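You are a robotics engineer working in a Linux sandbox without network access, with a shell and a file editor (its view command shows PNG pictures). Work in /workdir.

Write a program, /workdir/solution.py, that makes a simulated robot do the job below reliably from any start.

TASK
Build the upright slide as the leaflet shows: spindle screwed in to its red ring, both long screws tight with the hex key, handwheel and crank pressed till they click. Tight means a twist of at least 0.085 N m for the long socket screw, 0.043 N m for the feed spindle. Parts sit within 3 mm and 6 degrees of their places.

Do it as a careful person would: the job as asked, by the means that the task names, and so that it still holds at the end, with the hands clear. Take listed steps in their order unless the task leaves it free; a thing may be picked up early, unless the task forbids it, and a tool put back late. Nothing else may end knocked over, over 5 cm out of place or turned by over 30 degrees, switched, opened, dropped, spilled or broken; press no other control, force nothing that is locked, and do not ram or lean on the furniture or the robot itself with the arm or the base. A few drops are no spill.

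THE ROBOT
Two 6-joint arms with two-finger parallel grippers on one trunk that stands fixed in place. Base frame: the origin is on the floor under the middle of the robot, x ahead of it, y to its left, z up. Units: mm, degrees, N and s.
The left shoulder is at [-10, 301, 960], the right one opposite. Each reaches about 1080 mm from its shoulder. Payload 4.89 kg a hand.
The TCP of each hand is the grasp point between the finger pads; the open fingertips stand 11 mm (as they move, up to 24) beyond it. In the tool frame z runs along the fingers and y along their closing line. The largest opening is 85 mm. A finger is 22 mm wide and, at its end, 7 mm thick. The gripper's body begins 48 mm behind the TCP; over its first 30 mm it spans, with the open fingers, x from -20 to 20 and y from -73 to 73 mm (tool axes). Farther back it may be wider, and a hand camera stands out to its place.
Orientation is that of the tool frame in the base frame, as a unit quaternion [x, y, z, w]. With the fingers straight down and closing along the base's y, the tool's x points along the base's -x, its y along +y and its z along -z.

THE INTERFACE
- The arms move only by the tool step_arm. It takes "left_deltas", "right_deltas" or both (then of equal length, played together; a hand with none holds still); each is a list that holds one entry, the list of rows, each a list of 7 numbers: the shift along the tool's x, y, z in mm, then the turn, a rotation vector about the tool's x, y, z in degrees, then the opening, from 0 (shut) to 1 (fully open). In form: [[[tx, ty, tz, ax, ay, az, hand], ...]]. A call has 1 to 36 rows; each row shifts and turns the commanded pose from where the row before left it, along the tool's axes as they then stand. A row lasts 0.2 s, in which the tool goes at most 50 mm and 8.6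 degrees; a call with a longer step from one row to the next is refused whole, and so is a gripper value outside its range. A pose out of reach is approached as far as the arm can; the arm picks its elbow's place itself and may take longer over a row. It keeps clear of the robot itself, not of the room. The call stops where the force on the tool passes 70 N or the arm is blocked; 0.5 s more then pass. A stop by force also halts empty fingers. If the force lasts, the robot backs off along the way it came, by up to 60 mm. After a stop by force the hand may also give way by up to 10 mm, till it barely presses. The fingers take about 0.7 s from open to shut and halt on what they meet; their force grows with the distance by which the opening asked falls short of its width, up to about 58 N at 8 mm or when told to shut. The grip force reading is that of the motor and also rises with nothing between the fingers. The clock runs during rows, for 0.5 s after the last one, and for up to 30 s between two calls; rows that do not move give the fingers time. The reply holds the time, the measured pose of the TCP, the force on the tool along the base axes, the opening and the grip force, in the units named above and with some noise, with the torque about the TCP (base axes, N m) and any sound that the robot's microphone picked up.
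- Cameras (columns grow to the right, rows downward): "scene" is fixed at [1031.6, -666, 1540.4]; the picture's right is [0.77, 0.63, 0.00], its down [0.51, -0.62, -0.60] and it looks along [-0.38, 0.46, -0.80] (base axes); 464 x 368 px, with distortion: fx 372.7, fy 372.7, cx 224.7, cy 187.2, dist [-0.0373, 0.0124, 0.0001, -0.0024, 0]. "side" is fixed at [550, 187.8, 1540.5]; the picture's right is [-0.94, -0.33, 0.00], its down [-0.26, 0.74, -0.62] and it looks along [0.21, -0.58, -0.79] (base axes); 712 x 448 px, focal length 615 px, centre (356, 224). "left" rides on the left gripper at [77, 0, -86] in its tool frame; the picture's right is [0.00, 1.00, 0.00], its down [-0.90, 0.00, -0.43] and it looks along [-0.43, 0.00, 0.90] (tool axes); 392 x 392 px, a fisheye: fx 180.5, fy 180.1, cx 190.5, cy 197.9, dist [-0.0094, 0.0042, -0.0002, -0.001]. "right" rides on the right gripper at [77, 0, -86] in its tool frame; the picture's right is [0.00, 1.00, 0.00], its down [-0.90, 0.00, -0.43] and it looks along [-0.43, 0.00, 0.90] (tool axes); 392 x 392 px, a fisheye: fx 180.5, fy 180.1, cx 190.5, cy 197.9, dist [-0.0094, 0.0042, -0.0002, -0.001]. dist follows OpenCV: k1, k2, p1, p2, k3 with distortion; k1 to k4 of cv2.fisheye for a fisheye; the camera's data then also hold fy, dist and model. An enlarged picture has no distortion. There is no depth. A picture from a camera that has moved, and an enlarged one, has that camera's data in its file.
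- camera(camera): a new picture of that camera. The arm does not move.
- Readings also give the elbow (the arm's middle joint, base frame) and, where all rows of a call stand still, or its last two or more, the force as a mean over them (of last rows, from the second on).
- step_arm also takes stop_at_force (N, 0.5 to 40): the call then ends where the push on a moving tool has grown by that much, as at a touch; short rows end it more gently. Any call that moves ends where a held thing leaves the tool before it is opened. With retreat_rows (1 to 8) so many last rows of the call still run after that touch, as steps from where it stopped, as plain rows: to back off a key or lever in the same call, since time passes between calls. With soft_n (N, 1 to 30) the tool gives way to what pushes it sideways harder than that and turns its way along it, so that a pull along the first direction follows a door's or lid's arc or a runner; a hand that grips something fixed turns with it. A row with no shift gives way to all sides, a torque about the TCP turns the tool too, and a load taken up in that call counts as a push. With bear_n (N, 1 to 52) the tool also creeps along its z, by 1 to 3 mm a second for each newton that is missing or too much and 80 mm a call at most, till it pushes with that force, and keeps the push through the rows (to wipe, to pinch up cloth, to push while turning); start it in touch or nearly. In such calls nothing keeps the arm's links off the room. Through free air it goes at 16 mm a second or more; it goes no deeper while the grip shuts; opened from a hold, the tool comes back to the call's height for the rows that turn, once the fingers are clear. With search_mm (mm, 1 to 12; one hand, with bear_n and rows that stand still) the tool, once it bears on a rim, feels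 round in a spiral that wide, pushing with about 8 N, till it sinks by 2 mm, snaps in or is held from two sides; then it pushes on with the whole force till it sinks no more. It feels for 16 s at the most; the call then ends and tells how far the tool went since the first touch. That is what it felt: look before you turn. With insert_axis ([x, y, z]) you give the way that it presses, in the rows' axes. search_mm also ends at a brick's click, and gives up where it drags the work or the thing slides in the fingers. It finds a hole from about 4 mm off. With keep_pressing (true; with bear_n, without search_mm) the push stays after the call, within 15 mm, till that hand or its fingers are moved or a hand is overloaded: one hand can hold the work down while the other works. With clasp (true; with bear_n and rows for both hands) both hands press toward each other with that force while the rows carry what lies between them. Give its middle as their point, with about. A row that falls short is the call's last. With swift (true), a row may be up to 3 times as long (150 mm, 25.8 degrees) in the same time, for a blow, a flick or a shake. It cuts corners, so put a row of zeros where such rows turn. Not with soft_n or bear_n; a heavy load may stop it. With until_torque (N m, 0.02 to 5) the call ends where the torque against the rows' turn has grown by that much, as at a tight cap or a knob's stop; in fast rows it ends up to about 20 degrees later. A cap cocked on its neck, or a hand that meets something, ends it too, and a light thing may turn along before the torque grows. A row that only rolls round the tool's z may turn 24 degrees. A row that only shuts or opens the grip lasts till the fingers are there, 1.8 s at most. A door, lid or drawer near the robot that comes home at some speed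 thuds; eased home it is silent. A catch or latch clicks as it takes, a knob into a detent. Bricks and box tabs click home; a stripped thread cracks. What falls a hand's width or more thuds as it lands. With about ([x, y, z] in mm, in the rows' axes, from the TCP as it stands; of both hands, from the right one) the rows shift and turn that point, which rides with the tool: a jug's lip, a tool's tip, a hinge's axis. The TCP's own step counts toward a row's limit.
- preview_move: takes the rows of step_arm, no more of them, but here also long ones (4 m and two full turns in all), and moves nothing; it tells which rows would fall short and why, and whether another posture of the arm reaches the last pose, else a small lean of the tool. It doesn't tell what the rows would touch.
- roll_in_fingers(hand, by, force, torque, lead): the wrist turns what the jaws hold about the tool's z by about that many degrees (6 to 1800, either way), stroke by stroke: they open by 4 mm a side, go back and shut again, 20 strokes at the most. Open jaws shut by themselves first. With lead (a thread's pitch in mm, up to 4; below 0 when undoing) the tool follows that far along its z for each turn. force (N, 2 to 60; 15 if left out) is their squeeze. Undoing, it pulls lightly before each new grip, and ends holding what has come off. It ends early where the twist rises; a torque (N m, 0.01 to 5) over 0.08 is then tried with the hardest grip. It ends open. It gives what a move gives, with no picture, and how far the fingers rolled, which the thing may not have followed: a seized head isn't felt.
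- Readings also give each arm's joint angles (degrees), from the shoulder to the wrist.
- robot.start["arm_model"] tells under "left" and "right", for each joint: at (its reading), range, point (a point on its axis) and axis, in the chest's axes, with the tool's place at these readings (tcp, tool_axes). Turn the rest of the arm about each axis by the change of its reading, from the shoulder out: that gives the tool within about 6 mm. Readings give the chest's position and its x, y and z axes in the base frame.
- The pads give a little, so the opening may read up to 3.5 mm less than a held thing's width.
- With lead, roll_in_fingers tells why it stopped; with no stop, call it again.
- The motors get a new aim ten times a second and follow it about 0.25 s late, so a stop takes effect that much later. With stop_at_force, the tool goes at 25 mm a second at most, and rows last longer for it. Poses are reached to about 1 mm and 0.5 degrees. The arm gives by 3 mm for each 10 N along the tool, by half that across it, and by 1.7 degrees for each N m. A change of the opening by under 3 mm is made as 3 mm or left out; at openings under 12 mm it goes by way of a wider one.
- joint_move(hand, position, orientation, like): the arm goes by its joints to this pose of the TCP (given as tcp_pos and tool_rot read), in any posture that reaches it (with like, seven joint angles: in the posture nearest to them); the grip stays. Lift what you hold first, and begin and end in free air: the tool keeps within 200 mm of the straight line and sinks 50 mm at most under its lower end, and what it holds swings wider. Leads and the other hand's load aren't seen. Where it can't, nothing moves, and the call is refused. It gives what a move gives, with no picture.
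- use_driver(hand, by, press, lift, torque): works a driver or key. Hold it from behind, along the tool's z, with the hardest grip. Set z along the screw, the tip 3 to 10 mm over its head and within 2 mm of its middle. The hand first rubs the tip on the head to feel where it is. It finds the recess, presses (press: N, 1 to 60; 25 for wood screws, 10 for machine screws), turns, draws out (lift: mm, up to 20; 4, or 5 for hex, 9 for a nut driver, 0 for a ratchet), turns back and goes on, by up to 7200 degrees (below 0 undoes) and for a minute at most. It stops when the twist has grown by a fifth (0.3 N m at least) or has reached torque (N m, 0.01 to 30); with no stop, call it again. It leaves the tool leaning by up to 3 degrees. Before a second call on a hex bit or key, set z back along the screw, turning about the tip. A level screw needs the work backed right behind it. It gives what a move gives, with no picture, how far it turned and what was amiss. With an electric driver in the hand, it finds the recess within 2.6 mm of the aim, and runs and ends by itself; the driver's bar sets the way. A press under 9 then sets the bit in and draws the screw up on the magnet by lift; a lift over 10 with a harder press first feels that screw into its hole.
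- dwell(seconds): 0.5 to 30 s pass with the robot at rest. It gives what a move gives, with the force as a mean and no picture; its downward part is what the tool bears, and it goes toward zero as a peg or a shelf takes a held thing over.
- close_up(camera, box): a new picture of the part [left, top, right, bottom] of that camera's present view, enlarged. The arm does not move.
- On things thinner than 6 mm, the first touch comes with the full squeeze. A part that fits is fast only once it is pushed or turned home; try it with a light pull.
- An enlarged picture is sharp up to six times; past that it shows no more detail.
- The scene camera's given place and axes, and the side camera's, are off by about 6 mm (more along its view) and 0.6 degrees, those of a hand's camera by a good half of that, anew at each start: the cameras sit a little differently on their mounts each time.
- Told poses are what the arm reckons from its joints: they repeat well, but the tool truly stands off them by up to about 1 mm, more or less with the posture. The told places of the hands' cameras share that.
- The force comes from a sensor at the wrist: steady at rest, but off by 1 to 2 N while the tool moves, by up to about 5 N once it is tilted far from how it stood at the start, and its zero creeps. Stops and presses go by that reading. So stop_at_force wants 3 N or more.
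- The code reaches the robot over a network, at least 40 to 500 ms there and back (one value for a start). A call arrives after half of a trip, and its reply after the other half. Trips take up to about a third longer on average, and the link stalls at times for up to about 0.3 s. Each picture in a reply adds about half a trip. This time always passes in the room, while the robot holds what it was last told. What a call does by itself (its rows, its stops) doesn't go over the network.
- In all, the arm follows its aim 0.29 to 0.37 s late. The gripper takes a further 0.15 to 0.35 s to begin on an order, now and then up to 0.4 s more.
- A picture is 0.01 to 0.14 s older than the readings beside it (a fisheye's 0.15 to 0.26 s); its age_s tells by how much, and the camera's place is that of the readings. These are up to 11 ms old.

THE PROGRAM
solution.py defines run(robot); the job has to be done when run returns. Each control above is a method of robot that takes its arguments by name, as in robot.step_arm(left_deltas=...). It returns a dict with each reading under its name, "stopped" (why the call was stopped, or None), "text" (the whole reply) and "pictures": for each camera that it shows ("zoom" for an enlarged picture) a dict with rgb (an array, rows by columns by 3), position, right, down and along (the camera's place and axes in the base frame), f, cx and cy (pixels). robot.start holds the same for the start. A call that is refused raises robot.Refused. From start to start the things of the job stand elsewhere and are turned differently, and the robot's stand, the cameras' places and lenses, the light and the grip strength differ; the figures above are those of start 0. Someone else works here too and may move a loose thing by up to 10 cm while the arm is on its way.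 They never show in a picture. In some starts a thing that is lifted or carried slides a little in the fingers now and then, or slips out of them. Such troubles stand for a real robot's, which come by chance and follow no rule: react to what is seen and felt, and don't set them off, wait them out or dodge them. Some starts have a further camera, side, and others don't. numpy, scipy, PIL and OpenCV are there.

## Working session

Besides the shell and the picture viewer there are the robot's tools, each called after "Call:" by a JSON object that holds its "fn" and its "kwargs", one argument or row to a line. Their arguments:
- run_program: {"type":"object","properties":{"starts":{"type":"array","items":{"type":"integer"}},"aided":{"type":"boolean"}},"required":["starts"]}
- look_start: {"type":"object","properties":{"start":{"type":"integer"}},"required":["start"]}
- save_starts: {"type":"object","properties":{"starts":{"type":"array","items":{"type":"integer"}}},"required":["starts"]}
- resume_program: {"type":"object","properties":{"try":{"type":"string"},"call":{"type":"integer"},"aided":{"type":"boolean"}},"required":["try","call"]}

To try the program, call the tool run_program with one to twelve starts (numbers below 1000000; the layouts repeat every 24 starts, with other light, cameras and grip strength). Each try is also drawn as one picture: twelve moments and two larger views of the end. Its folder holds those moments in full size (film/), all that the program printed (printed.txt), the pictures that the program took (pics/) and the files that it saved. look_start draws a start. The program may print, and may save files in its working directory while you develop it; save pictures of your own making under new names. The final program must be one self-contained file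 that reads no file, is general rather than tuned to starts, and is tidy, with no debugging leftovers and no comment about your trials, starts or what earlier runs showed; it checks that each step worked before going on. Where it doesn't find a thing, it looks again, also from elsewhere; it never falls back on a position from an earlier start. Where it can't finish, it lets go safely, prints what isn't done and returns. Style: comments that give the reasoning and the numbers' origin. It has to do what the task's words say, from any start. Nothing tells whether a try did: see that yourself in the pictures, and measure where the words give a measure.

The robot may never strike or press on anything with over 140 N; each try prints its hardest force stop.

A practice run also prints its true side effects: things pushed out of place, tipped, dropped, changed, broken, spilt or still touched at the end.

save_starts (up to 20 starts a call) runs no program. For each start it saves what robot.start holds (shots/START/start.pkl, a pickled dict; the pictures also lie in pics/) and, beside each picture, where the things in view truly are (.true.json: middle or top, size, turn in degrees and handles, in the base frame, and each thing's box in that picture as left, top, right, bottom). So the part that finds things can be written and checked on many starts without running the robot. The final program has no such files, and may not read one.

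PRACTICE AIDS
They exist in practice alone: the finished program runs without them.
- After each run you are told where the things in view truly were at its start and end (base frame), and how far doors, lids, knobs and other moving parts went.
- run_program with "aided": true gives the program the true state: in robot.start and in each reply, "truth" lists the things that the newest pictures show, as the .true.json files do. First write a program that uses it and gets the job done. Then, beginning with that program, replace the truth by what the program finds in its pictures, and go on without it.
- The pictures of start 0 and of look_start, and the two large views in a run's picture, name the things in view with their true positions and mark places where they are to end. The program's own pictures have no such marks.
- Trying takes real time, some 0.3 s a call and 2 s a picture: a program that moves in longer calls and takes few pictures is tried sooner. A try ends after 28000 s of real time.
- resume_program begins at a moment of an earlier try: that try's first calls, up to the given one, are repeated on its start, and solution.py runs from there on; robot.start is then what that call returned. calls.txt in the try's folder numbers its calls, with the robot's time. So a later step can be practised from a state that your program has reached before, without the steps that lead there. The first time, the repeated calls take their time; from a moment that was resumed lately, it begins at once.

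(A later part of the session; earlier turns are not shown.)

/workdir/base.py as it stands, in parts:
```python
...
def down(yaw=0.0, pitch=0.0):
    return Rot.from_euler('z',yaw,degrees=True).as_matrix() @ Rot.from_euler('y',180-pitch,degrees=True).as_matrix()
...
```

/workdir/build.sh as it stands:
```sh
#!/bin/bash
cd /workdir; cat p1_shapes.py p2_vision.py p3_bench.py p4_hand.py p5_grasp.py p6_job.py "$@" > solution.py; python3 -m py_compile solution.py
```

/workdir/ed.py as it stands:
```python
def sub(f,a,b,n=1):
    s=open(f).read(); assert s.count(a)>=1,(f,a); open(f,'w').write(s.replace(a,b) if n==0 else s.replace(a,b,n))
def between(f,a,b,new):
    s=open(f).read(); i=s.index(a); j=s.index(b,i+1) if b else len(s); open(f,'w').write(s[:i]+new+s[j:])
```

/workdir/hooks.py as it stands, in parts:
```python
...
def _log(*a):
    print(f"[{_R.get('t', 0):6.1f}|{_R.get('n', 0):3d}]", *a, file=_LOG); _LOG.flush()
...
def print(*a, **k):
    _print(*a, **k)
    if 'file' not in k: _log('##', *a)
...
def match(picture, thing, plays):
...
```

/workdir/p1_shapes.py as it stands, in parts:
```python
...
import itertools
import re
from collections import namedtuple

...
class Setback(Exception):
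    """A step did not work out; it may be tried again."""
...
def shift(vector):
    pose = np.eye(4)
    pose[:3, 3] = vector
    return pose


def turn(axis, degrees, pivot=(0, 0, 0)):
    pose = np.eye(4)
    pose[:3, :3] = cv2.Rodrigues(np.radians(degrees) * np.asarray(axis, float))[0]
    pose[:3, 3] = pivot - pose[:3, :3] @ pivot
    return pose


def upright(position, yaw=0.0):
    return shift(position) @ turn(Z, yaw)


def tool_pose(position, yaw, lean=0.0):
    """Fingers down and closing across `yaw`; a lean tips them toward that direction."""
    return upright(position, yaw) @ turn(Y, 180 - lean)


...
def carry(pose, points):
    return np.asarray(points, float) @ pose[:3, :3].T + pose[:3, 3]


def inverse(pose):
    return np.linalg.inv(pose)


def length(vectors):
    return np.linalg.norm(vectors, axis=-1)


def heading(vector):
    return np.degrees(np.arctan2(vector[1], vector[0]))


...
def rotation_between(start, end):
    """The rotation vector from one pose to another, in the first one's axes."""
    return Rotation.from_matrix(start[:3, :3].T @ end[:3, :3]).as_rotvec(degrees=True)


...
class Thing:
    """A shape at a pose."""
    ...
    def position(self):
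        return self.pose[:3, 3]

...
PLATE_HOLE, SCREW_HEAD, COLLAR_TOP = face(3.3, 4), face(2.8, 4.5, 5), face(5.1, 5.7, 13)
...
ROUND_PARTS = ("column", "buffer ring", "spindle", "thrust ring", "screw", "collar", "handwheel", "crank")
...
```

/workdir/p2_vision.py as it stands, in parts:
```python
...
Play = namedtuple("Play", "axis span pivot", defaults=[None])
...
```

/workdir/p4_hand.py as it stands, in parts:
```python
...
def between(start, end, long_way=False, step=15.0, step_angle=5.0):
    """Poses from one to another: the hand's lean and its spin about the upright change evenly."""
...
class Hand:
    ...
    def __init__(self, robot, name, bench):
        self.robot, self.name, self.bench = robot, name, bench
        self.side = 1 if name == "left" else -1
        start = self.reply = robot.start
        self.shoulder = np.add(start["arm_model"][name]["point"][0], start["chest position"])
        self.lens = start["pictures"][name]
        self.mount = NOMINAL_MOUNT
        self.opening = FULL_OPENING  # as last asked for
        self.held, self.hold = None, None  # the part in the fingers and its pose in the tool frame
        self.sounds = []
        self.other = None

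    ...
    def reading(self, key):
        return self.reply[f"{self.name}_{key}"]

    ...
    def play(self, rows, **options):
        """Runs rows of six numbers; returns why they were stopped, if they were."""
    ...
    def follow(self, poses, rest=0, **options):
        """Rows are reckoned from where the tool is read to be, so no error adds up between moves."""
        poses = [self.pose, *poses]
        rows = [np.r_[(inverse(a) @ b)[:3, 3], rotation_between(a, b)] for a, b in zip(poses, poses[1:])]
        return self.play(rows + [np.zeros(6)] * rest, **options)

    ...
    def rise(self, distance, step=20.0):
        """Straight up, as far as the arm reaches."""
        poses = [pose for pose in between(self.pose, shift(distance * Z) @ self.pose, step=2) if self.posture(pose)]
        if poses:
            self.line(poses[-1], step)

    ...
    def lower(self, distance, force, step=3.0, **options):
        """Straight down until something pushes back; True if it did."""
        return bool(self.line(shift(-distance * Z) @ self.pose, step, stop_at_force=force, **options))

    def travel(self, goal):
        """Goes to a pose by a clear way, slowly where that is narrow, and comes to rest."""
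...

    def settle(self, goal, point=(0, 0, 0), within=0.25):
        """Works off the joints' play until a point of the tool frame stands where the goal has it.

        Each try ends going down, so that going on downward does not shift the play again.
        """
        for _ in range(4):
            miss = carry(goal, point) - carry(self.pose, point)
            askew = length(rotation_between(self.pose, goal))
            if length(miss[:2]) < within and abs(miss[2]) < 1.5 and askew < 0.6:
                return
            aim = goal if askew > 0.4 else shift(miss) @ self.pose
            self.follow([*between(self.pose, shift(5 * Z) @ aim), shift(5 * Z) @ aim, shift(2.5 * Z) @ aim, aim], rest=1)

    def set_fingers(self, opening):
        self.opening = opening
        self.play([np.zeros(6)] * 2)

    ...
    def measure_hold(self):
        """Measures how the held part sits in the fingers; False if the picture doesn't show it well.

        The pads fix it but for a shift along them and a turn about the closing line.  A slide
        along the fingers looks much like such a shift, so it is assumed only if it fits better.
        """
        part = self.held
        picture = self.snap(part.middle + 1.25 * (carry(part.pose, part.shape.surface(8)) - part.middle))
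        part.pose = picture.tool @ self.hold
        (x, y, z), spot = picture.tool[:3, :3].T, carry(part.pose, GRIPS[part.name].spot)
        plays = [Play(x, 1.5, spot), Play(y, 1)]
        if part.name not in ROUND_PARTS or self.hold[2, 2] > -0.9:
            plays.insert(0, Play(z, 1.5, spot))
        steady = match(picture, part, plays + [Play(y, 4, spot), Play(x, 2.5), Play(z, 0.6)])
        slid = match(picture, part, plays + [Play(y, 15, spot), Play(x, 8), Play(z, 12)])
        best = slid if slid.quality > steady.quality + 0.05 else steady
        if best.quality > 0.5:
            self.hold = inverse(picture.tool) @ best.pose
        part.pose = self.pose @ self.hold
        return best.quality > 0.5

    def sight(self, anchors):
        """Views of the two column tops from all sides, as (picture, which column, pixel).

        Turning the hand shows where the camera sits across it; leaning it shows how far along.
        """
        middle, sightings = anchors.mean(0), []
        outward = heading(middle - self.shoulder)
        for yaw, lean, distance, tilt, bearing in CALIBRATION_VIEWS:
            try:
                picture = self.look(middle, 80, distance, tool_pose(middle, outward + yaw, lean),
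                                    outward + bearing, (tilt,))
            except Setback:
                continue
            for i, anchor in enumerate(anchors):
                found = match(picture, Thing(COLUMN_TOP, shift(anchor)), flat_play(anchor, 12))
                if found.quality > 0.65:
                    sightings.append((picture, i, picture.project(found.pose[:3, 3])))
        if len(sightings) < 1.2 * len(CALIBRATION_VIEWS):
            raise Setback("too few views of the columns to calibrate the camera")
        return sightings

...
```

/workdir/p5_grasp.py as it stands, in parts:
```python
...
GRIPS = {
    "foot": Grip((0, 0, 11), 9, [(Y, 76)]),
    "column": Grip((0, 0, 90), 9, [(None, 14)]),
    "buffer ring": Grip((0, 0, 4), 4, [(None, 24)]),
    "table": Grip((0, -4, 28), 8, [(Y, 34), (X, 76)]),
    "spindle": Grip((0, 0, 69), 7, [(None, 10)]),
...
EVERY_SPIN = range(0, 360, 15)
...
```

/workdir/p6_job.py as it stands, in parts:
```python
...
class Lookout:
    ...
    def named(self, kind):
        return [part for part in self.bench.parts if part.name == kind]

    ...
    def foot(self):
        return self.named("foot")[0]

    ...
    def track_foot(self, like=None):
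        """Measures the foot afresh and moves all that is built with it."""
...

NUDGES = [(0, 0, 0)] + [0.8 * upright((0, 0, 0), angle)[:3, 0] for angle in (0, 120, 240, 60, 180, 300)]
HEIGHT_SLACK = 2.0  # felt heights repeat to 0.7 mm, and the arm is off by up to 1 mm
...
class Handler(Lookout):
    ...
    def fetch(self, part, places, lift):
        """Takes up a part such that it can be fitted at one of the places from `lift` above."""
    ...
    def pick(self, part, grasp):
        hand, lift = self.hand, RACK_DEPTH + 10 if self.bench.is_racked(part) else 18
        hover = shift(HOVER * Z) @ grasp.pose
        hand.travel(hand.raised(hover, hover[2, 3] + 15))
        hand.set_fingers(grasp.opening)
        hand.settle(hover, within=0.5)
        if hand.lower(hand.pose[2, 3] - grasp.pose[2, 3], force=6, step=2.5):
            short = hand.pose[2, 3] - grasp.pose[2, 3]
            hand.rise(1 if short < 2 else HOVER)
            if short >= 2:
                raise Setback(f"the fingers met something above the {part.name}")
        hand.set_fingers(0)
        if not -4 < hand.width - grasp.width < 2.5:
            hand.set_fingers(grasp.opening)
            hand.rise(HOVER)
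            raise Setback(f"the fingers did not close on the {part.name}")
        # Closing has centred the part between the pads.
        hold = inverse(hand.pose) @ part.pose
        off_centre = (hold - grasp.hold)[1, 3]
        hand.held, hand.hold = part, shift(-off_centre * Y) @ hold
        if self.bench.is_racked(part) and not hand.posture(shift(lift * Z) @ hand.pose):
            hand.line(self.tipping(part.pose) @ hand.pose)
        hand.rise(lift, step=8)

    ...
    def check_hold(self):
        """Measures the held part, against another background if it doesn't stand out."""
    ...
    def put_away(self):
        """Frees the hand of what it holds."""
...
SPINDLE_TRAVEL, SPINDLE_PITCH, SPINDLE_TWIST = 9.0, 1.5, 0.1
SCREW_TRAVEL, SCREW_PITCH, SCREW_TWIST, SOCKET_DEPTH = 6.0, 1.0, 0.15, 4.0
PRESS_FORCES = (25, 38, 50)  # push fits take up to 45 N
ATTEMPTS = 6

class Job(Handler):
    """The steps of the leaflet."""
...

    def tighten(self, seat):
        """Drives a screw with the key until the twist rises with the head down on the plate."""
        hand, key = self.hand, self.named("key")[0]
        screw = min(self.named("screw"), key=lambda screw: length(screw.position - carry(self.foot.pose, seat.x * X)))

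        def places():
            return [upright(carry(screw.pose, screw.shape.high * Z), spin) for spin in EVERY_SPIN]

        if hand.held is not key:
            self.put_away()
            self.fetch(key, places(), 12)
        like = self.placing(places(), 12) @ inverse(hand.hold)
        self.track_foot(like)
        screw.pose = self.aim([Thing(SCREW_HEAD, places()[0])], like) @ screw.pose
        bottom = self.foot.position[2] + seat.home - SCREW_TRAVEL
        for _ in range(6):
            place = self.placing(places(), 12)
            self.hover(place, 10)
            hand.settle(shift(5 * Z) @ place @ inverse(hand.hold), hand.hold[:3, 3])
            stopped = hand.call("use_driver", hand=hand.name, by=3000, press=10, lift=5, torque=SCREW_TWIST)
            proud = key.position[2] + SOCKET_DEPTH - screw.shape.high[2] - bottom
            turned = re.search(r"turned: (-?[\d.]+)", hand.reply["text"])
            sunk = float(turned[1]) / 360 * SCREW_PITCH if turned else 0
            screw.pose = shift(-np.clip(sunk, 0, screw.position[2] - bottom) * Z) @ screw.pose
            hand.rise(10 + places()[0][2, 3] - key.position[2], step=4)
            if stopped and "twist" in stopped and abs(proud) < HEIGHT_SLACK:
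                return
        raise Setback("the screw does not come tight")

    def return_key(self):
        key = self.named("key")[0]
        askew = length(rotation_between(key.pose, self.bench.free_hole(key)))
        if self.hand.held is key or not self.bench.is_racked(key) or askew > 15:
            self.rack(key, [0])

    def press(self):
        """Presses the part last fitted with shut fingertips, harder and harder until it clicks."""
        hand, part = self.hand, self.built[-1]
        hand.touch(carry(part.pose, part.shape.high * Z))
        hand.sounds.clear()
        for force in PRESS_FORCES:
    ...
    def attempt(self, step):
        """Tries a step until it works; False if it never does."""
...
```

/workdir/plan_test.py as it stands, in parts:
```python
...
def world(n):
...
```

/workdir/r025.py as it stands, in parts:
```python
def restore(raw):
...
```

```bash
cd /workdir; grep -v "step_arm\|settle" runs/027_start0/log.txt | cut -c1-250; grep heard runs/027_start0/log.txt | cut -c1-300
```

```text
[ 755.2|  2] >> start tip [ 1.26 -0.72  9.21] j7 -149.7 F [0.8, 1.0, -0.1] T [-0.16, 0.11, 0.01] (([835.0, -301.0, 751.0], 58.0), 814.0, -92.0, 'rel', 4.0)
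[ 758.4|  5] >> --- try 30 (0, 0, 0) tip [-0.15  0.34  3.6 ] j7 -115.5 F [0.8, -0.1, 0.1] T [-0.02, 0.11, 0.02] (([835.0, -301.0, 751.0], 58.0), 814.0, -92.0, 'rel', -30.0)
[ 761.1|  7] >> lowered tip [ 0.42 -0.14 -1.6 ] j7 -115.5 F [0.7, 0.2, 0.8] T [-0.11, 0.02, 0.02] (([835.0, -301.0, 751.0], 58.0), 814.0, -92.0, 'rel', -30.0)
[ 762.7|  9] >> feeling tip [ 0.67 -0.33 -1.59] j7 -95.3 F [-0.1, 0.0, 5.4] T [-0.01, 0.08, 0.04] (([835.0, -301.0, 751.0], 58.0), 813.0, -110.0, 'rel', 28.0)
[ 764.4| 11] >> feeling tip [ 0.47 -0.15 -1.7 ] j7 -75.4 F [-0.2, 0.3, 5.8] T [-0.04, 0.07, 0.0] (([835.0, -301.0, 751.0], 58.0), 813.0, -130.0, 'rel', 28.0)
[ 766.0| 13] >> feeling tip [ 0.42 -0.41 -1.7 ] j7 -55.5 F [0.8, 0.5, 5.3] T [-0.08, 0.21, 0.01] (([835.0, -301.0, 751.0], 58.0), 813.0, -149.0, 'rel', 27.0)
[ 767.6| 15] >> feeling tip [ 0.31 -0.63 -1.79] j7 -35.4 F [0.7, -0.6, 7.8] T [-0.13, 0.08, 0.01] (([835.0, -301.0, 751.0], 58.0), 813.0, -168.0, 'rel', 26.0)
[ 769.2| 17] >> feeling tip [ 0.15 -0.69 -1.89] j7 -15.4 F [0.3, -0.5, 6.9] T [-0.18, 0.06, 0.02] (([835.0, -301.0, 751.0], 58.0), 813.0, 175.0, 'rel', 23.0)
[ 770.5| 19] >> up tip [-0.37 -0.04 -1.1 ] j7 -15.5 F [0.4, -0.4, -0.4] T [-0.03, 0.01, 0.0] (([835.0, -301.0, 751.0], 58.0), 813.0, 175.0, 'rel', 23.0)
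[ 774.0| 22] >> --- try 15 (0, 0, 0) tip [-0.36 -0.13  2.9 ] j7 -127.2 F [0.4, 0.6, -0.1] T [-0.12, 0.05, 0.01] (([835.0, -301.0, 751.0], 58.0), 813.0, 175.0, 'rel', 15.0)
[ 776.7| 24] >> lowered tip [ 0.41 -0.13 -1.89] j7 -127.6 F [0.7, -0.3, 1.4] T [-0.03, 0.07, 0.02] (([835.0, -301.0, 751.0], 58.0), 813.0, 175.0, 'rel', 15.0)
[ 778.4| 26] >> feeling tip [ 0.39 -0.01 -4.39] j7 -107.4 F [0.2, 0.3, 4.0] T [-0.01, 0.09, 0.02] (([835.0, -301.0, 751.0], 58.0), 813.0, 167.0, 'rel', 3.0)
[ 779.6| 28] >> up tip [ 0.28 -0.28  0.91] j7 -107.5 F [0.0, 0.3, -0.4] T [-0.07, 0.0, 0.0] (([835.0, -301.0, 751.0], 58.0), 813.0, 167.0, 'rel', 3.0)
[ 787.5| 34] >> --- try -15 (0, 0, 0) tip [0.13 1.26 3.7 ] j7 -89.7 F [1.0, -0.2, 0.3] T [0.01, 0.14, 0.02] (([835.0, -301.0, 751.0], 58.0), 813.0, 167.0, 'rel', -15.0)
[ 790.1| 36] >> lowered tip [-0.03  1.02 -0.9 ] j7 -89.7 F [0.9, -0.1, 0.8] T [-0.01, 0.11, 0.02] (([835.0, -301.0, 751.0], 58.0), 813.0, 167.0, 'rel', -15.0)
[ 791.7| 38] >> feeling tip [-0.66  1.05 -0.9 ] j7 -69.6 F [0.1, -0.4, 5.5] T [0.03, 0.19, 0.01] (([835.0, -301.0, 751.0], 58.0), 813.0, 167.0, 'rel', 25.0)
[ 793.4| 40] >> feeling tip [-1.02  1.23 -0.9 ] j7 -49.8 F [-0.8, 0.3, 6.2] T [-0.06, 0.13, 0.01] (([835.0, -301.0, 751.0], 58.0), 813.0, 167.0, 'rel', 5.0)
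[ 795.0| 42] >> feeling tip [-1.53  1.47 -0.9 ] j7 -30.0 F [-0.4, 0.8, 7.7] T [0.07, 0.32, 0.03] (([835.0, -301.0, 751.0], 58.0), 813.0, 167.0, 'rel', -15.0)
[ 796.6| 44] >> feeling tip [-0.98  2.06 -0.8 ] j7 -9.7 F [-1.9, 1.0, 7.3] T [0.12, 0.12, 0.01] (([835.0, -301.0, 751.0], 58.0), 813.0, 166.0, 'rel', 26.0)
[ 798.3| 46] >> feeling tip [-0.71  2.23 -0.8 ] j7 10.1 F [-0.4, 0.2, 6.5] T [-0.09, 0.07, 0.02] (([835.0, -301.0, 751.0], 58.0), 813.0, 158.0, 'rel', 14.0)
[ 799.3| 48] >> up tip [-0.81  2.23 -0.8 ] j7 10.2 F [0.2, 0.5, -0.1] T [-0.09, 0.03, 0.01] (([835.0, -301.0, 751.0], 58.0), 813.0, 158.0, 'rel', 14.0)
[ 803.2| 51] >> --- try 25 (0.8, 0, 0) tip [0.86 0.18 3.4 ] j7 -120.4 F [0.5, 0.1, -0.6] T [-0.02, 0.05, 0.02] (([835.0, -301.0, 751.0], 58.0), 813.0, 159.0, 'rel', 24.0)
[ 805.8| 53] >> lowered tip [ 0.26 -0.1  -1.9 ] j7 -120.4 F [0.0, 0.1, -0.3] T [-0.08, 0.0, 0.03] (([835.0, -301.0, 751.0], 58.0), 813.0, 159.0, 'rel', 24.0)
[ 807.4| 55] >> feeling tip [ 0.47 -0.12 -2.  ] j7 -100.7 F [0.7, -0.5, 7.3] T [-0.19, 0.11, 0.03] (([835.0, -301.0, 751.0], 58.0), 813.0, 140.0, 'rel', 23.0)
[ 809.0| 57] >> feeling tip [ 0.44 -0.23 -2.  ] j7 -80.4 F [1.4, -0.4, 7.4] T [-0.2, 0.15, 0.03] (([835.0, -301.0, 751.0], 58.0), 813.0, 121.0, 'rel', 22.0)
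[ 810.6| 59] >> feeling tip [ 0.29 -0.43 -2.1 ] j7 -60.7 F [0.5, -0.9, 5.7] T [-0.13, 0.03, 0.02] (([835.0, -301.0, 751.0], 58.0), 813.0, 102.0, 'rel', 21.0)
[ 812.3| 61] >> feeling tip [ 0.23 -0.44 -4.7 ] j7 -40.4 F [1.1, -1.0, 2.8] T [-0.16, -0.02, 0.04] (([835.0, -301.0, 751.0], 58.0), 813.0, 95.0, 'rel', 8.0)
[ 813.5| 63] >> up tip [-0.21  0.28  1.8 ] j7 -40.5 F [0.1, 0.2, -0.6] T [-0.04, 0.01, -0.01] (([835.0, -301.0, 751.0], 58.0), 813.0, 96.0, 'rel', 7.0)
[ 818.6| 67] >> --- try 25 (0, -1.4, 0) tip [ 0.2  -1.42  3.  ] j7 -118.2 F [0.5, 0.2, 0.0] T [-0.02, 0.07, 0.03] (([835.0, -301.0, 751.0], 58.0), 813.0, 96.0, 'rel', 24.0)
[ 820.9| 69] >> lowered tip [ 0.37 -1.5  -1.  ] j7 -118.2 F [0.8, 0.3, 1.1] T [-0.1, 0.05, 0.01] (([835.0, -301.0, 751.0], 58.0), 813.0, 96.0, 'rel', 24.0)
[ 822.5| 71] >> feeling tip [ 0.94 -1.84 -1.  ] j7 -98.4 F [0.4, 0.3, 5.8] T [-0.07, 0.07, 0.01] (([835.0, -301.0, 751.0], 58.0), 813.0, 96.0, 'rel', 5.0)
[ 824.2| 73] >> feeling tip [ 0.94 -1.92 -1.  ] j7 -78.1 F [1.7, -0.1, 6.4] T [-0.06, -0.08, 0.02] (([835.0, -301.0, 751.0], 58.0), 813.0, 90.0, 'rel', -10.0)
[ 825.8| 75] >> feeling tip [ 0.5  -1.89 -1.1 ] j7 -58.3 F [0.0, 0.1, 7.5] T [-0.21, 0.05, 0.02] (([835.0, -301.0, 751.0], 58.0), 813.0, 72.0, 'rel', -11.0)
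[ 827.6| 77] >> feeling tip [-0.   -1.68 -1.1 ] j7 -38.3 F [1.0, -0.6, 6.4] T [-0.21, 0.05, 0.02] (([835.0, -301.0, 751.0], 58.0), 813.0, 55.0, 'rel', -15.0)
[ 829.2| 79] >> feeling tip [-0.52 -1.65 -1.2 ] j7 -18.4 F [-0.1, 0.4, 7.3] T [-0.12, 0.13, 0.03] (([835.0, -301.0, 751.0], 58.0), 813.0, 40.0, 'rel', -19.0)
[ 830.4| 81] >> up tip [-0.42 -1.65 -1.1 ] j7 -18.3 F [0.6, 0.3, 0.4] T [-0.1, 0.02, 0.02] (([835.0, -301.0, 751.0], 58.0), 813.0, 40.0, 'rel', -19.0)
[ 834.0| 84] >> --- try 25 (-1.4, 1.4, 0) tip [-1.05  1.13  2.2 ] j7 -121.7 F [0.5, 0.5, -0.1] T [-0.06, 0.07, 0.02] (([835.0, -301.0, 751.0], 58.0), 813.0, 40.0, 'rel', 24.0)
[ 836.2| 86] >> lowered tip [-1.15  1.43 -1.2 ] j7 -121.7 F [0.4, 0.9, 0.8] T [-0.13, 0.04, 0.01] (([835.0, -301.0, 751.0], 58.0), 813.0, 40.0, 'rel', 24.0)
[ 837.8| 88] >> feeling tip [-1.75  1.48 -1.2 ] j7 -101.7 F [-0.4, -0.4, 8.1] T [0.02, 0.17, 0.03] (([835.0, -301.0, 751.0], 58.0), 813.0, 40.0, 'rel', 4.0)
[ 839.5| 90] >> feeling tip [-2.19  1.75 -1.2 ] j7 -81.8 F [-0.6, 0.4, 5.6] T [-0.08, 0.09, 0.0] (([835.0, -301.0, 751.0], 58.0), 813.0, 39.0, 'rel', -15.0)
[ 841.2| 92] >> feeling tip [-2.66  1.83 -1.1 ] j7 -61.8 F [0.4, -0.2, 5.7] T [-0.01, 0.22, 0.03] (([835.0, -301.0, 751.0], 58.0), 813.0, 39.0, 'rel', 25.0)
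[ 842.8| 94] >> feeling tip [-2.77  2.47 -1.1 ] j7 -42.2 F [-1.3, 0.9, 6.5] T [0.01, 0.15, 0.03] (([835.0, -301.0, 751.0], 58.0), 813.0, 39.0, 'rel', 6.0)
[ 844.5| 96] >> feeling tip [-2.49  3.19 -1.3 ] j7 -21.8 F [-0.1, 1.6, 5.8] T [0.07, 0.17, 0.02] (([835.0, -301.0, 751.0], 58.0), 813.0, 39.0, 'rel', -15.0)
[ 845.7| 98] >> up tip [-2.19  1.77 -0.6 ] j7 -21.9 F [0.2, -0.1, -0.6] T [0.02, 0.04, 0.01] (([835.0, -301.0, 751.0], 58.0), 813.0, 39.0, 'rel', -15.0)
[ 854.0|104] >> --- try -25 (1.2, 0, 0) tip [ 1.14 -0.8   3.1 ] j7 -71.8 F [0.5, 0.1, -0.5] T [-0.05, 0.07, 0.02] (([835.0, -301.0, 751.0], 58.0), 813.0, 39.0, 'rel', -25.0)
[ 856.7|106] >> lowered tip [ 0.15 -0.26 -2.2 ] j7 -71.8 F [0.3, 0.5, 0.8] T [-0.09, 0.04, 0.02] (([835.0, -301.0, 751.0], 58.0), 813.0, 39.0, 'rel', -25.0)
[ 858.3|108] >> feeling tip [ 0.22 -0.03 -2.2 ] j7 -91.6 F [-0.4, 0.4, 6.3] T [-0.09, 0.1, 0.0] (([835.0, -301.0, 751.0], 58.0), 813.0, 58.0, 'rel', -24.0)
[ 860.0|110] >> feeling tip [ 0.19  0.01 -2.1 ] j7 -111.5 F [-1.0, 0.1, 7.6] T [-0.07, 0.04, 0.01] (([835.0, -301.0, 751.0], 58.0), 813.0, 77.0, 'rel', -23.0)
[ 861.6|112] >> feeling tip [-0.01  0.19 -2.1 ] j7 -131.9 F [-0.5, 0.4, 8.0] T [-0.12, 0.13, 0.0] (([835.0, -301.0, 751.0], 58.0), 813.0, 97.0, 'rel', -23.0)
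[ 863.2|114] >> feeling tip [-0.11  0.25 -2.  ] j7 -151.9 F [-1.5, -0.7, 6.0] T [-0.12, 0.18, 0.0] (([835.0, -301.0, 751.0], 58.0), 813.0, 117.0, 'rel', -23.0)
[ 864.9|116] >> feeling tip [-0.33  0.02 -2.  ] j7 -171.7 F [-0.9, 0.0, 6.6] T [-0.08, 0.09, 0.01] (([835.0, -301.0, 751.0], 58.0), 813.0, 136.0, 'rel', -22.0)
[ 864.9|117] >> up tip [-0.33  0.02 -2.  ] j7 -171.7 F [-0.9, 0.0, 6.6] T [-0.08, 0.09, 0.01] (([835.0, -301.0, 751.0], 58.0), 813.0, 136.0, 'rel', -22.0)
[ 875.7|124] >> lowered tip [ 0.12  0.1  -2.2 ] j7 -134.1 F [0.1, 0.2, 0.7] T [0.02, 0.06, 0.02] (([835.0, -301.0, 751.0], 58.0), 813.0, 99.0, 'rel', -22.0)
[ 880.0|126] >> stroke None tip [-0.29  0.06 -2.9 ] j7 165.8 F [1.1, -0.5, 3.9] T [-0.13, 0.03, 0.01] (([835.0, -301.0, 751.0], 58.0), 812.0, 165.0, 'rel', -29.0)
[ 884.0|127] >> back tip [-0.66  0.2   4.5 ] j7 -133.8 F [0.7, 0.5, -0.5] T [-0.09, 0.11, 0.0] 
[ 886.4|128] >> lowered tip [ 0.15 -0.04 -2.9 ] j7 -134.3 F [0.2, 0.0, 0.3] T [-0.07, -0.02, 0.02] 
[ 891.0|130] >> stroke None tip [-0.02  0.06 -6.5 ] j7 165.8 F [0.9, -0.6, 6.6] T [-0.15, 0.1, 0.02] (([835.0, -301.0, 751.0], 58.0), 812.0, -99.0, 'rel', -5.0)
[ 895.1|131] >> back tip [-0.6   0.12  0.6 ] j7 -134.1 F [0.5, 0.9, -0.4] T [-0.13, 0.06, 0.01] 
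[ 897.0|132] >> lowered tip [ 0.36  0.04 -6.2 ] j7 -134.5 F [1.5, 0.3, 1.2] T [-0.06, 0.14, 0.02] 
[ 900.8|134] >> stroke None tip [-0.16  0.05 -6.9 ] j7 165.9 F [1.0, -0.1, 4.4] T [-0.16, 0.04, 0.03] (([835.0, -301.0, 751.0], 58.0), 811.0, -39.0, 'rel', -5.0)
[ 904.8|135] >> back tip [-0.84  0.75  0.4 ] j7 -134.4 F [0.4, 0.4, -0.4] T [-0.08, 0.04, -0.01] 
[ 907.2|136] >> lowered tip [ 0.35  0.26 -7.2 ] j7 -134.4 F [0.2, 1.0, 0.8] T [-0.09, 0.03, 0.03] 
[ 910.9|138] >> stroke None tip [ 0.06  0.08 -7.8 ] j7 165.7 F [-0.6, 1.2, 5.8] T [-0.14, 0.06, 0.02] (([835.0, -301.0, 751.0], 58.0), 810.0, 21.0, 'rel', -4.0)
[ 915.1|139] >> back tip [ 0.3  -0.74 -0.4 ] j7 -134.3 F [0.2, 0.8, -0.2] T [-0.13, 0.02, 0.0] 
[ 917.4|140] >> lowered tip [ 0.2  -0.14 -7.9 ] j7 -134.3 F [1.4, 0.4, 0.6] T [-0.15, 0.04, 0.01] 
[ 922.0|142] >> stroke None tip [-0.13  0.2  -9.  ] j7 165.9 F [0.4, 0.5, 4.9] T [-0.13, 0.12, 0.03] (([835.0, -301.0, 751.0], 58.0), 809.0, 81.0, 'rel', -5.0)
[ 926.1|143] >> back tip [ 0.25  0.26 -1.7 ] j7 -134.0 F [-0.3, 0.2, -0.1] T [-0.05, -0.04, 0.01] 
[ 928.2|144] >> lowered tip [ 0.14  0.15 -8.7 ] j7 -134.5 F [0.7, 1.2, 0.5] T [-0.14, 0.0, 0.02] 
[ 936.2|146] >> stroke None tip [-0.1   0.13 -9.6 ] j7 165.1 F [0.5, -0.1, 5.7] T [-0.14, 0.2, 0.03] (([835.0, -301.0, 751.0], 58.0), 808.0, 142.0, 'rel', -5.0)
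[ 940.2|147] >> back tip [ 0.02 -0.32 -2.8 ] j7 -134.6 F [-0.2, 0.5, 0.3] T [-0.09, -0.03, 0.02] 
[ 942.1|148] >> lowered tip [ 0.44  0.1  -9.3 ] j7 -134.6 F [1.2, 0.8, -0.6] T [-0.13, 0.04, 0.03] 
[ 945.0|150] >> stroke stopped in row 12 (right hand): the torque grew by the amount asked; the commanded pose is now the measured one tip [ -0.04  -0.3  -10.  ] j7 -46.3 F [1.2, 0.3, 1.4] T [-0.08, 0.15, 0.01] (([835.0, -301.0, 751.0], 58.0), 808.0,
[ 946.7|152] >> twist tip [ -0.05  -0.19 -10.  ] j7 -44.8 F [0.9, 0.6, 0.1] T [-0.1, 0.09, 0.02] (([835.0, -301.0, 751.0], 58.0), 808.0, 47.0, 'rel', 0.0)
[ 948.4|154] >> twist tip [  0.04  -0.17 -10.  ] j7 -42.7 F [1.3, 0.4, 0.3] T [-0.12, 0.15, 0.0] (([835.0, -301.0, 751.0], 58.0), 808.0, 47.0, 'rel', -2.0)
[ 950.0|156] >> twist tip [  0.1   -0.43 -10.  ] j7 -40.6 F [0.4, 0.5, 0.1] T [-0.11, 0.01, 0.04] (([835.0, -301.0, 751.0], 58.0), 808.0, 47.0, 'rel', -4.0)
[ 951.6|158] >> twist tip [ -0.02  -0.42 -10.  ] j7 -38.9 F [0.4, 0.5, 0.0] T [-0.12, 0.07, 0.1] (([835.0, -301.0, 751.0], 58.0), 808.0, 46.0, 'rel', -5.0)
[ 953.2|160] >> twist tip [ -0.    -0.14 -10.  ] j7 -36.7 F [0.0, 0.2, -0.1] T [-0.06, 0.03, 0.13] (([835.0, -301.0, 751.0], 58.0), 808.0, 44.0, 'rel', -5.0)
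[ 954.9|162] >> twist tip [ -0.05  -0.41 -10.  ] j7 -34.9 F [0.4, 0.1, -0.1] T [-0.05, 0.11, 0.15] (([835.0, -301.0, 751.0], 58.0), 808.0, 42.0, 'rel', -5.0)
[ 956.5|164] >> twist tip [  0.04  -0.34 -10.  ] j7 -32.9 F [0.1, 0.0, -0.1] T [-0.06, 0.07, 0.18] (([835.0, -301.0, 751.0], 58.0), 808.0, 40.0, 'rel', -5.0)
[ 958.1|166] >> twist tip [  0.02  -0.32 -10.  ] j7 -30.7 F [0.0, -0.1, 0.5] T [0.02, 0.06, 0.21] (([835.0, -301.0, 751.0], 58.0), 808.0, 38.0, 'rel', -5.0)
[ 959.9|168] >> twist tip [  0.02  -0.25 -10.  ] j7 -28.8 F [-0.1, -1.1, -0.1] T [-0.02, 0.15, 0.23] (([835.0, -301.0, 751.0], 58.0), 808.0, 36.0, 'rel', -5.0)
[ 961.5|170] >> twist tip [ -0.04  -0.44 -10.  ] j7 -26.9 F [0.3, -0.2, -0.2] T [-0.06, 0.09, 0.24] (([835.0, -301.0, 751.0], 58.0), 808.0, 35.0, 'rel', -6.0)
[ 963.2|172] >> twist tip [  0.04  -0.47 -10.1 ] j7 -24.7 F [-0.3, 0.2, -0.1] T [-0.09, 0.02, 0.25] (([835.0, -301.0, 751.0], 58.0), 808.0, 32.0, 'rel', -5.0)
[ 965.1|174] >> twist tip [ -0.05  -0.29 -10.1 ] j7 -22.7 F [0.5, -0.4, -0.5] T [-0.25, -0.09, 0.26] (([835.0, -301.0, 751.0], 58.0), 808.0, 30.0, 'rel', -5.0)
[ 966.7|176] >> twist tip [  0.11  -0.41 -10.1 ] j7 -20.9 F [0.7, -0.7, -0.5] T [-0.19, -0.04, 0.29] (([835.0, -301.0, 751.0], 58.0), 808.0, 28.0, 'rel', -5.0)
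[ 968.4|178] >> twist tip [  0.21  -0.25 -10.  ] j7 -18.8 F [-1.0, 0.9, -0.6] T [-0.16, -0.05, 0.33] (([835.0, -301.0, 751.0], 58.0), 808.0, 27.0, 'rel', -6.0)
[ 970.2|180] >> twist tip [  0.06  -0.34 -10.1 ] j7 -14.8 F [-1.1, -0.3, -0.1] T [-0.04, -0.05, 0.32] (([835.0, -301.0, 751.0], 58.0), 808.0, 23.0, 'rel', -6.0)
[ 972.0|182] >> twist tip [ -0.07  -0.31 -10.09] j7 -10.9 F [-0.1, 0.2, 0.3] T [-0.29, -0.12, 0.37] (([835.0, -301.0, 751.0], 58.0), 808.0, 19.0, 'rel', -6.0)
[ 973.8|184] >> twist tip [ -0.09  -0.26 -10.09] j7 -6.8 F [0.3, 0.1, -0.4] T [-0.29, -0.04, 0.39] (([835.0, -301.0, 751.0], 57.0), 808.0, 15.0, 'rel', -6.0)
[ 975.6|186] >> twist tip [ -0.06  -0.39 -10.1 ] j7 -2.6 F [-0.3, 0.4, -0.3] T [-0.14, -0.1, 0.43] (([835.0, -301.0, 751.0], 57.0), 808.0, 11.0, 'rel', -6.0)
[ 977.5|188] >> twist tip [ -0.16  -0.34 -10.  ] j7 1.3 F [0.4, 0.1, 0.1] T [-0.28, -0.05, 0.49] (([835.0, -301.0, 751.0], 57.0), 808.0, 7.0, 'rel', -6.0)
[ 979.3|190] >> twist tip [-0.16 -0.37 -9.99] j7 5.2 F [-0.2, -0.6, 0.2] T [-0.24, -0.09, 0.51] (([835.0, -301.0, 751.0], 57.0), 808.0, 3.0, 'rel', -6.0)
[ 981.1|192] >> twist tip [-0.06 -0.41 -9.99] j7 9.2 F [-0.7, -0.1, -0.1] T [-0.22, -0.16, 0.56] (([835.0, -301.0, 751.0], 57.0), 808.0, -1.0, 'rel', -6.0)
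[ 983.0|194] >> twist tip [ 0.05 -0.12 -9.99] j7 13.4 F [-1.2, -2.0, -0.4] T [-0.24, 0.08, 0.6] (([835.0, -301.0, 751.0], 57.0), 808.0, -4.0, 'rel', -7.0)
[ 984.8|196] >> twist tip [-0.1  -0.08 -9.89] j7 17.2 F [0.8, -0.2, -0.5] T [-0.1, -0.09, 0.62] (([835.0, -301.0, 751.0], 57.0), 808.0, -8.0, 'rel', -7.0)
[ 986.6|198] >> twist tip [-0.12 -0.12 -9.89] j7 20.9 F [-0.1, -0.4, -0.3] T [-0.26, -0.1, 0.71] (([835.0, -301.0, 751.0], 57.0), 808.0, -12.0, 'rel', -7.0)
[ 988.5|200] >> twist tip [ 0.16  0.   -9.9 ] j7 25.2 F [-0.8, 0.8, -0.4] T [-0.23, -0.06, 0.68] (([835.0, -300.0, 751.0], 57.0), 808.0, -16.0, 'rel', -7.0)
[ 990.3|202] >> twist tip [ 0.27  0.11 -9.9 ] j7 29.4 F [1.5, 0.7, -0.6] T [-0.23, 0.05, 0.73] (([836.0, -300.0, 751.0], 56.0), 808.0, -20.0, 'rel', -7.0)
```

```bash
cd /workdir; cat > tmp/e1.py <<'E'
import sys; sys.path.insert(0,'/workdir')
from ed import *
# hold measurement without drift
sub('p4_hand.py','''        self.held, self.hold = None, None  # the part in the fingers and its pose in the tool frame
''','''        self.held, self.hold = None, None  # the part in the fingers and its pose in the tool frame
        self.rough_hold = None  # as at the grasp or the last slide; measuring starts from here
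''')
between('p4_hand.py','''        part.pose = picture.tool @ self.hold
        (x, y, z), spot''','''    def sight(''','''        part.pose = picture.tool @ self.rough_hold
        (x, y, z), spot = picture.tool[:3, :3].T, carry(part.pose, GRIPS[part.name].spot)
        plays = [Play(x, 1.5, spot), Play(y, 1)]
        if part.name not in ROUND_PARTS or self.hold[2, 2] > -0.9:
            plays.insert(0, Play(z, 1.5, spot))
        steady = match(picture, part, plays + [Play(y, 4, spot), Play(x, 2.5), Play(z, 0.6)])
        slid = match(picture, part, plays + [Play(y, 15, spot), Play(x, 8), Play(z, 12)])
        best = slid if slid.quality > steady.quality + 0.06 else steady
        if best.quality > 0.5:
            self.hold = inverse(picture.tool) @ best.pose
            self.rough_hold = self.hold if best is slid else self.rough_hold
        part.pose = self.pose @ self.hold
        return best.quality > 0.5

''')
sub('p6_job.py','''        hand.held, hand.hold = part, shift(-off_centre * Y) @ hold
''','''        hand.held = part
        hand.hold = hand.rough_hold = shift(-off_centre * Y) @ hold
''')
between('p4_hand.py','    def settle(','    def set_fingers(','''    def settle(self, goal, point=(0, 0, 0), within=0.35):
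        """Works off the joints' play until a point of the tool frame stands where the goal has it.

        Each try ends going down, so that going on downward does not shift the play again.
        Turning back takes the play along, about 0.6 mm, so small misses are made up only in part.
        """
        for tries in range(4):
            miss = carry(goal, point) - carry(self.pose, point)
            askew = length(rotation_between(self.pose, goal))
            if length(miss[:2]) < within and abs(miss[2]) < 1.5 and askew < 0.6:
                return
            share = 0.4 if tries and length(miss) < 1.2 else 1
            aim = goal if askew > 0.5 else shift(share * miss) @ self.pose
            above = [shift(height * Z) @ aim for height in (5, 2.5, 0)]
            self.follow(between(self.pose, above[0]) + above, rest=1)

    def roll(self, degrees, rest=0, **options):
        """Turns the last joint alone, which leaves the play of all the others as it is."""
        count = int(abs(degrees) / 24) + 1
        return self.play([[0, 0, 0, 0, 0, degrees / count]] * count + [np.zeros(6)] * rest, **options)

''')
between('p6_job.py','    def tighten(','    def return_key(','''    def tighten(self, seat):
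        """Brings the key over a screw and drives it down."""
        hand, key = self.hand, self.named("key")[0]
        spot = carry(self.foot.pose, seat.x * X)
        screw = min(self.named("screw"), key=lambda screw: length(screw.position - spot))

        def head():
            return carry(screw.pose, screw.shape.high * Z)

        if hand.held is not key:
            self.put_away()
            self.fetch(key, [upright(head(), spin) for spin in EVERY_SPIN], 15)
        self.track_foot()
        like = self.stroke_start(head())
        screw.pose = self.aim([Thing(SCREW_HEAD, shift(head()))], like) @ screw.pose
        self.check_hold()  # here, since the black tip would not show against the black plate
        hand.travel(shift(15 * Z) @ self.stroke_start(head()))
        try:
            self.drive(screw, self.foot.position[2] + seat.home - SCREW_TRAVEL)
        finally:
            hand.rise(12, step=4)

    def stroke_start(self, tip):
        """The tool's pose with the key's tip at this point and the wrist wound back for a stroke."""
        hand = self.hand
        pose = tool_pose(tip, heading(tip - hand.shoulder))
        for _ in range(3):
            pose = shift(tip - carry(pose, hand.hold[:3, 3])) @ pose
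            posture = hand.posture(pose)
            if posture is None:
                raise Setback("the screw is out of reach")
            pose = pose @ turn(Z, STROKE_START - posture[0])
        return shift(tip - carry(pose, hand.hold[:3, 3])) @ pose

    def drive(self, screw, bottom):
        """Turns a screw stroke by stroke until the twist rises with the screw at height `bottom`.

        The socket's countersink centres a tip that comes within 1 mm.  There the key takes the
        screw along by friction, and drops in as soon as their flats line up.  A stroke in which
        the key does not sink has missed the countersink, and the next is tried a little aside.
        """
        hand, key = self.hand, self.hand.held
        aim = carry(screw.pose, screw.shape.high * Z)
        nudges = iter(NUDGES)
        tip = aim + 1.7 * next(nudges)
        for _ in range(20):
            hand.settle(self.stroke_start(tip + 4 * Z), hand.hold[:3, 3], within=0.5)
            hand.lower(16, force=4, step=1.5, soft_n=1.5)
            start, idle = key.position, hand.reading("torque")[2]
            stopped = hand.roll(STROKE, bear_n=6, soft_n=2, until_torque=0.7 * SCREW_TWIST)
            proud = key.position[2] + SOCKET_DEPTH - screw.shape.high[2] - bottom
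            # A stop slackens the twist, so it is built up again and read at rest.
            for _ in range(5 if stopped and proud < HEIGHT_SLACK else 0):
                hand.roll(6, rest=3)
                if hand.reading("torque")[2] - idle > SCREW_TWIST:
                    screw.pose = shift((bottom - screw.position[2]) * Z) @ screw.pose
                    return
            if start[2] - key.position[2] > 0.45:
                screw.pose = shift(-min(STROKE / 360 * SCREW_PITCH, screw.position[2] - bottom) * Z) @ screw.pose
                tip = start * [1, 1, 0] + carry(screw.pose, screw.shape.high * Z) * Z
            elif (nudge := next(nudges, None)) is not None:
                tip = (aim + 1.7 * nudge) * [1, 1, 0] + tip * Z
            else:
                break
            # The push has wound the arm up by 3 mm, which a lift has to make good as well.
            hand.play([[0, 0, -(SOCKET_DEPTH + 7) / 2, 0, 0, 0]] * 2)
            hand.roll(STROKE_START - hand.reading("joint angles")[-1])
        raise Setback("the screw does not come tight")

''')
sub('p6_job.py','''SCREW_TRAVEL, SCREW_PITCH, SCREW_TWIST, SOCKET_DEPTH = 6.0, 1.0, 0.15, 4.0
''','''SCREW_TRAVEL, SCREW_PITCH, SCREW_TWIST, SOCKET_DEPTH = 6.0, 1.0, 0.15, 4.0
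STROKE_START, STROKE = -160, 300  # five flats of the hexagon, so the key fits again where it began
''')
sub('p6_job.py','''NUDGES = [(0, 0, 0)] +''','''NUDGES = [0 * X] +''')
sub('p1_shapes.py','import re\n','')
E
python3 tmp/e1.py; cat > x3.py <<'E'

def run(raw):
    try:
        job = restore(raw); job.hand.rough_hold = job.hand.hold
        steps = job.steps(); first = [n for n, _ in steps].index('tightening a screw')
        globals()['ATTEMPTS'] = 2
        for name, step in steps[first:]:
            if not job.attempt(step): print('FAILED', name); break
    except Exception: _log(_tb.format_exc())
E
python3 - <<'E'
from plan_test import *
np.set_printoptions(precision=1)
# roll sign of posture() against the last joint's reading, both arms
for n in (0,10,20,7):
    j=world(n); s=j.robot.start
    for h in Job(j.robot).hands: print(n,h.name,round(h.posture(h.pose)[0],1),s[h.name+'_joint angles'][-1],round(h.posture(h.pose@turn(Z,10))[0],1), s['arm_model'][h.name]['axis'][-1])
E
sed -i 's/^    def use_driver.*/    def use_driver(s,hand,**k):/' mock.py; ./build.sh hooks.py r025.py x3.py
```

```text
0 left 30.3 30.3 20.3 [0.0009, 0.0013, 1.0]
0 right 24.7 -24.7 14.7 [-0.0022, 0.0023, -1.0]
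10 left -37.0 -37.1 -47.0 [0.0001, -0.0005, 1.0]
10 right -34.5 34.5 -44.5 [-0.0011, 0.0008, -1.0]
20 left -39.1 -39.2 -49.1 [-0.0007, -0.0007, 1.0]
20 right -39.3 39.3 -49.3 [0.0, 0.0, -1.0]
7 left 20.0 20.0 10.0 [0.0007, 0.001, 1.0]
7 right 20.2 -20.1 10.2 [-0.0005, -0.0006, -1.0]
```

```bash
cd /workdir; cat > tmp/e2.py <<'E'
import sys; sys.path.insert(0,'/workdir')
from ed import *
sub('p6_job.py','STROKE_START, STROKE = -160, 300','STROKE_START, STROKE = 160, 300')
sub('p6_job.py','pose @ turn(Z, STROKE_START - posture[0])','pose @ turn(Z, posture[0] - STROKE_START)')
sub('p6_job.py','hand.roll(STROKE_START - hand.reading("joint angles")[-1])','hand.roll(hand.side * hand.reading("joint angles")[-1] - STROKE_START)')
sub('p6_job.py','''            stopped = hand.roll(STROKE, bear_n=6, soft_n=2, until_torque=0.7 * SCREW_TWIST)
''','''            stopped = hand.roll(STROKE, about=hand.hold[:3, 3].tolist(), bear_n=6, soft_n=2,
                                until_torque=0.7 * SCREW_TWIST)
''')
sub('p6_job.py','''        hand.travel(shift(15 * Z) @ self.stroke_start(head()))
''','''        if length(hand.hold[:2, 2]) > np.radians(3):
            self.put_away()
            raise Setback("the key has turned in the fingers")
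        hand.travel(shift(15 * Z) @ self.stroke_start(head()))
''')
sub('p4_hand.py','''"""Turns the last joint alone, which leaves the play of all the others as it is."""''','''"""Turns the hand about its own axis, in the longest rows that are allowed for it."""''')
E
python3 tmp/e2.py; ./build.sh hooks.py r025.py x3.py
```

```text
(no output)
```

Call:
{"fn": "resume_program", "kwargs": {
  "try": "025_start0",
  "call": 334,
  "aided": true
}}

```text
start 0: the program ran to its end; ended at 1143 s after 193 calls; force stops 0; side effects: none; picture: runs/028_start0/film.png
truly, at the start (base frame, mm): slide foot middle [836.0, -300.0, 751.0], turned 58.0 degrees; guide column middle [685.0, -190.0, 794.0], turned -90.0 degrees; red buffer ring middle [665.0, -272.0, 744.0], turned 32.0 degrees; guide column middle [730.0, -190.0, 794.0], turned -90.0 degrees; red buffer ring middle [836.0, -531.0, 744.0], turned -68.0 degrees; slide table middle [633.0, -77.0, 761.0], turned -90.0 degrees; thrust ring middle [671.0, -317.0, 743.0], turned 68.0 degrees; head plate middle [703.0, -364.0, 748.0], turned -175.0 degrees; graduated collar middle [652.0, -508.0, 746.0], turned -6.0 degrees; long socket screw middle [684.0, -122.0, 806.0], turned -90.0 degrees; long socket screw middle [720.0, -122.0, 806.0], turned -90.0 degrees; feed spindle middle [775.0, -190.0, 786.0], turned -90.0 degrees; slide handwheel middle [710.0, -440.0, 748.0], turned 87.0 degrees; crank handle middle [613.0, -183.0, 746.0], turned 57.0 degrees; stepped shaft middle [680.0, -10.0, 774.0], turned -90.0 degrees; short shaft middle [715.0, -10.0, 767.0], turned -90.0 degrees
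truly, at the end (base frame, mm): slide foot middle [834.0, -300.0, 751.0], turned 51.0 degrees; guide column middle [849.0, -282.0, 802.0], turned -114.0 degrees; guide column middle [819.0, -319.0, 802.0], turned -99.0 degrees; slide table middle [831.0, -298.0, 791.0], turned -129.0 degrees; head plate middle [834.0, -301.0, 856.0], turned -129.0 degrees; graduated collar middle [834.0, -301.0, 870.0], turned 16.0 degrees; long socket screw middle [849.0, -281.0, 808.0], turned 32.0 degrees; long socket screw middle [819.0, -319.0, 808.0], turned 20.0 degrees; feed spindle middle [834.0, -301.0, 844.0], turned -173.0 degrees; slide handwheel middle [834.0, -301.0, 885.0], turned -128.0 degrees; crank handle middle [822.0, -316.0, 903.0], turned -157.0 degrees; blue hex key middle [776.0, -122.0, 797.0], turned -90.0 degrees; leaflet middle [1089.0, -281.0, 873.0], turned -89.0 degrees; black shaft middle [750.0, -10.0, 777.0], turned -90.0 degrees; cover screw middle [820.0, -10.0, 761.0], turned -90.0 degrees; cover screw middle [785.0, -10.0, 761.0], turned -90.0 degrees
```

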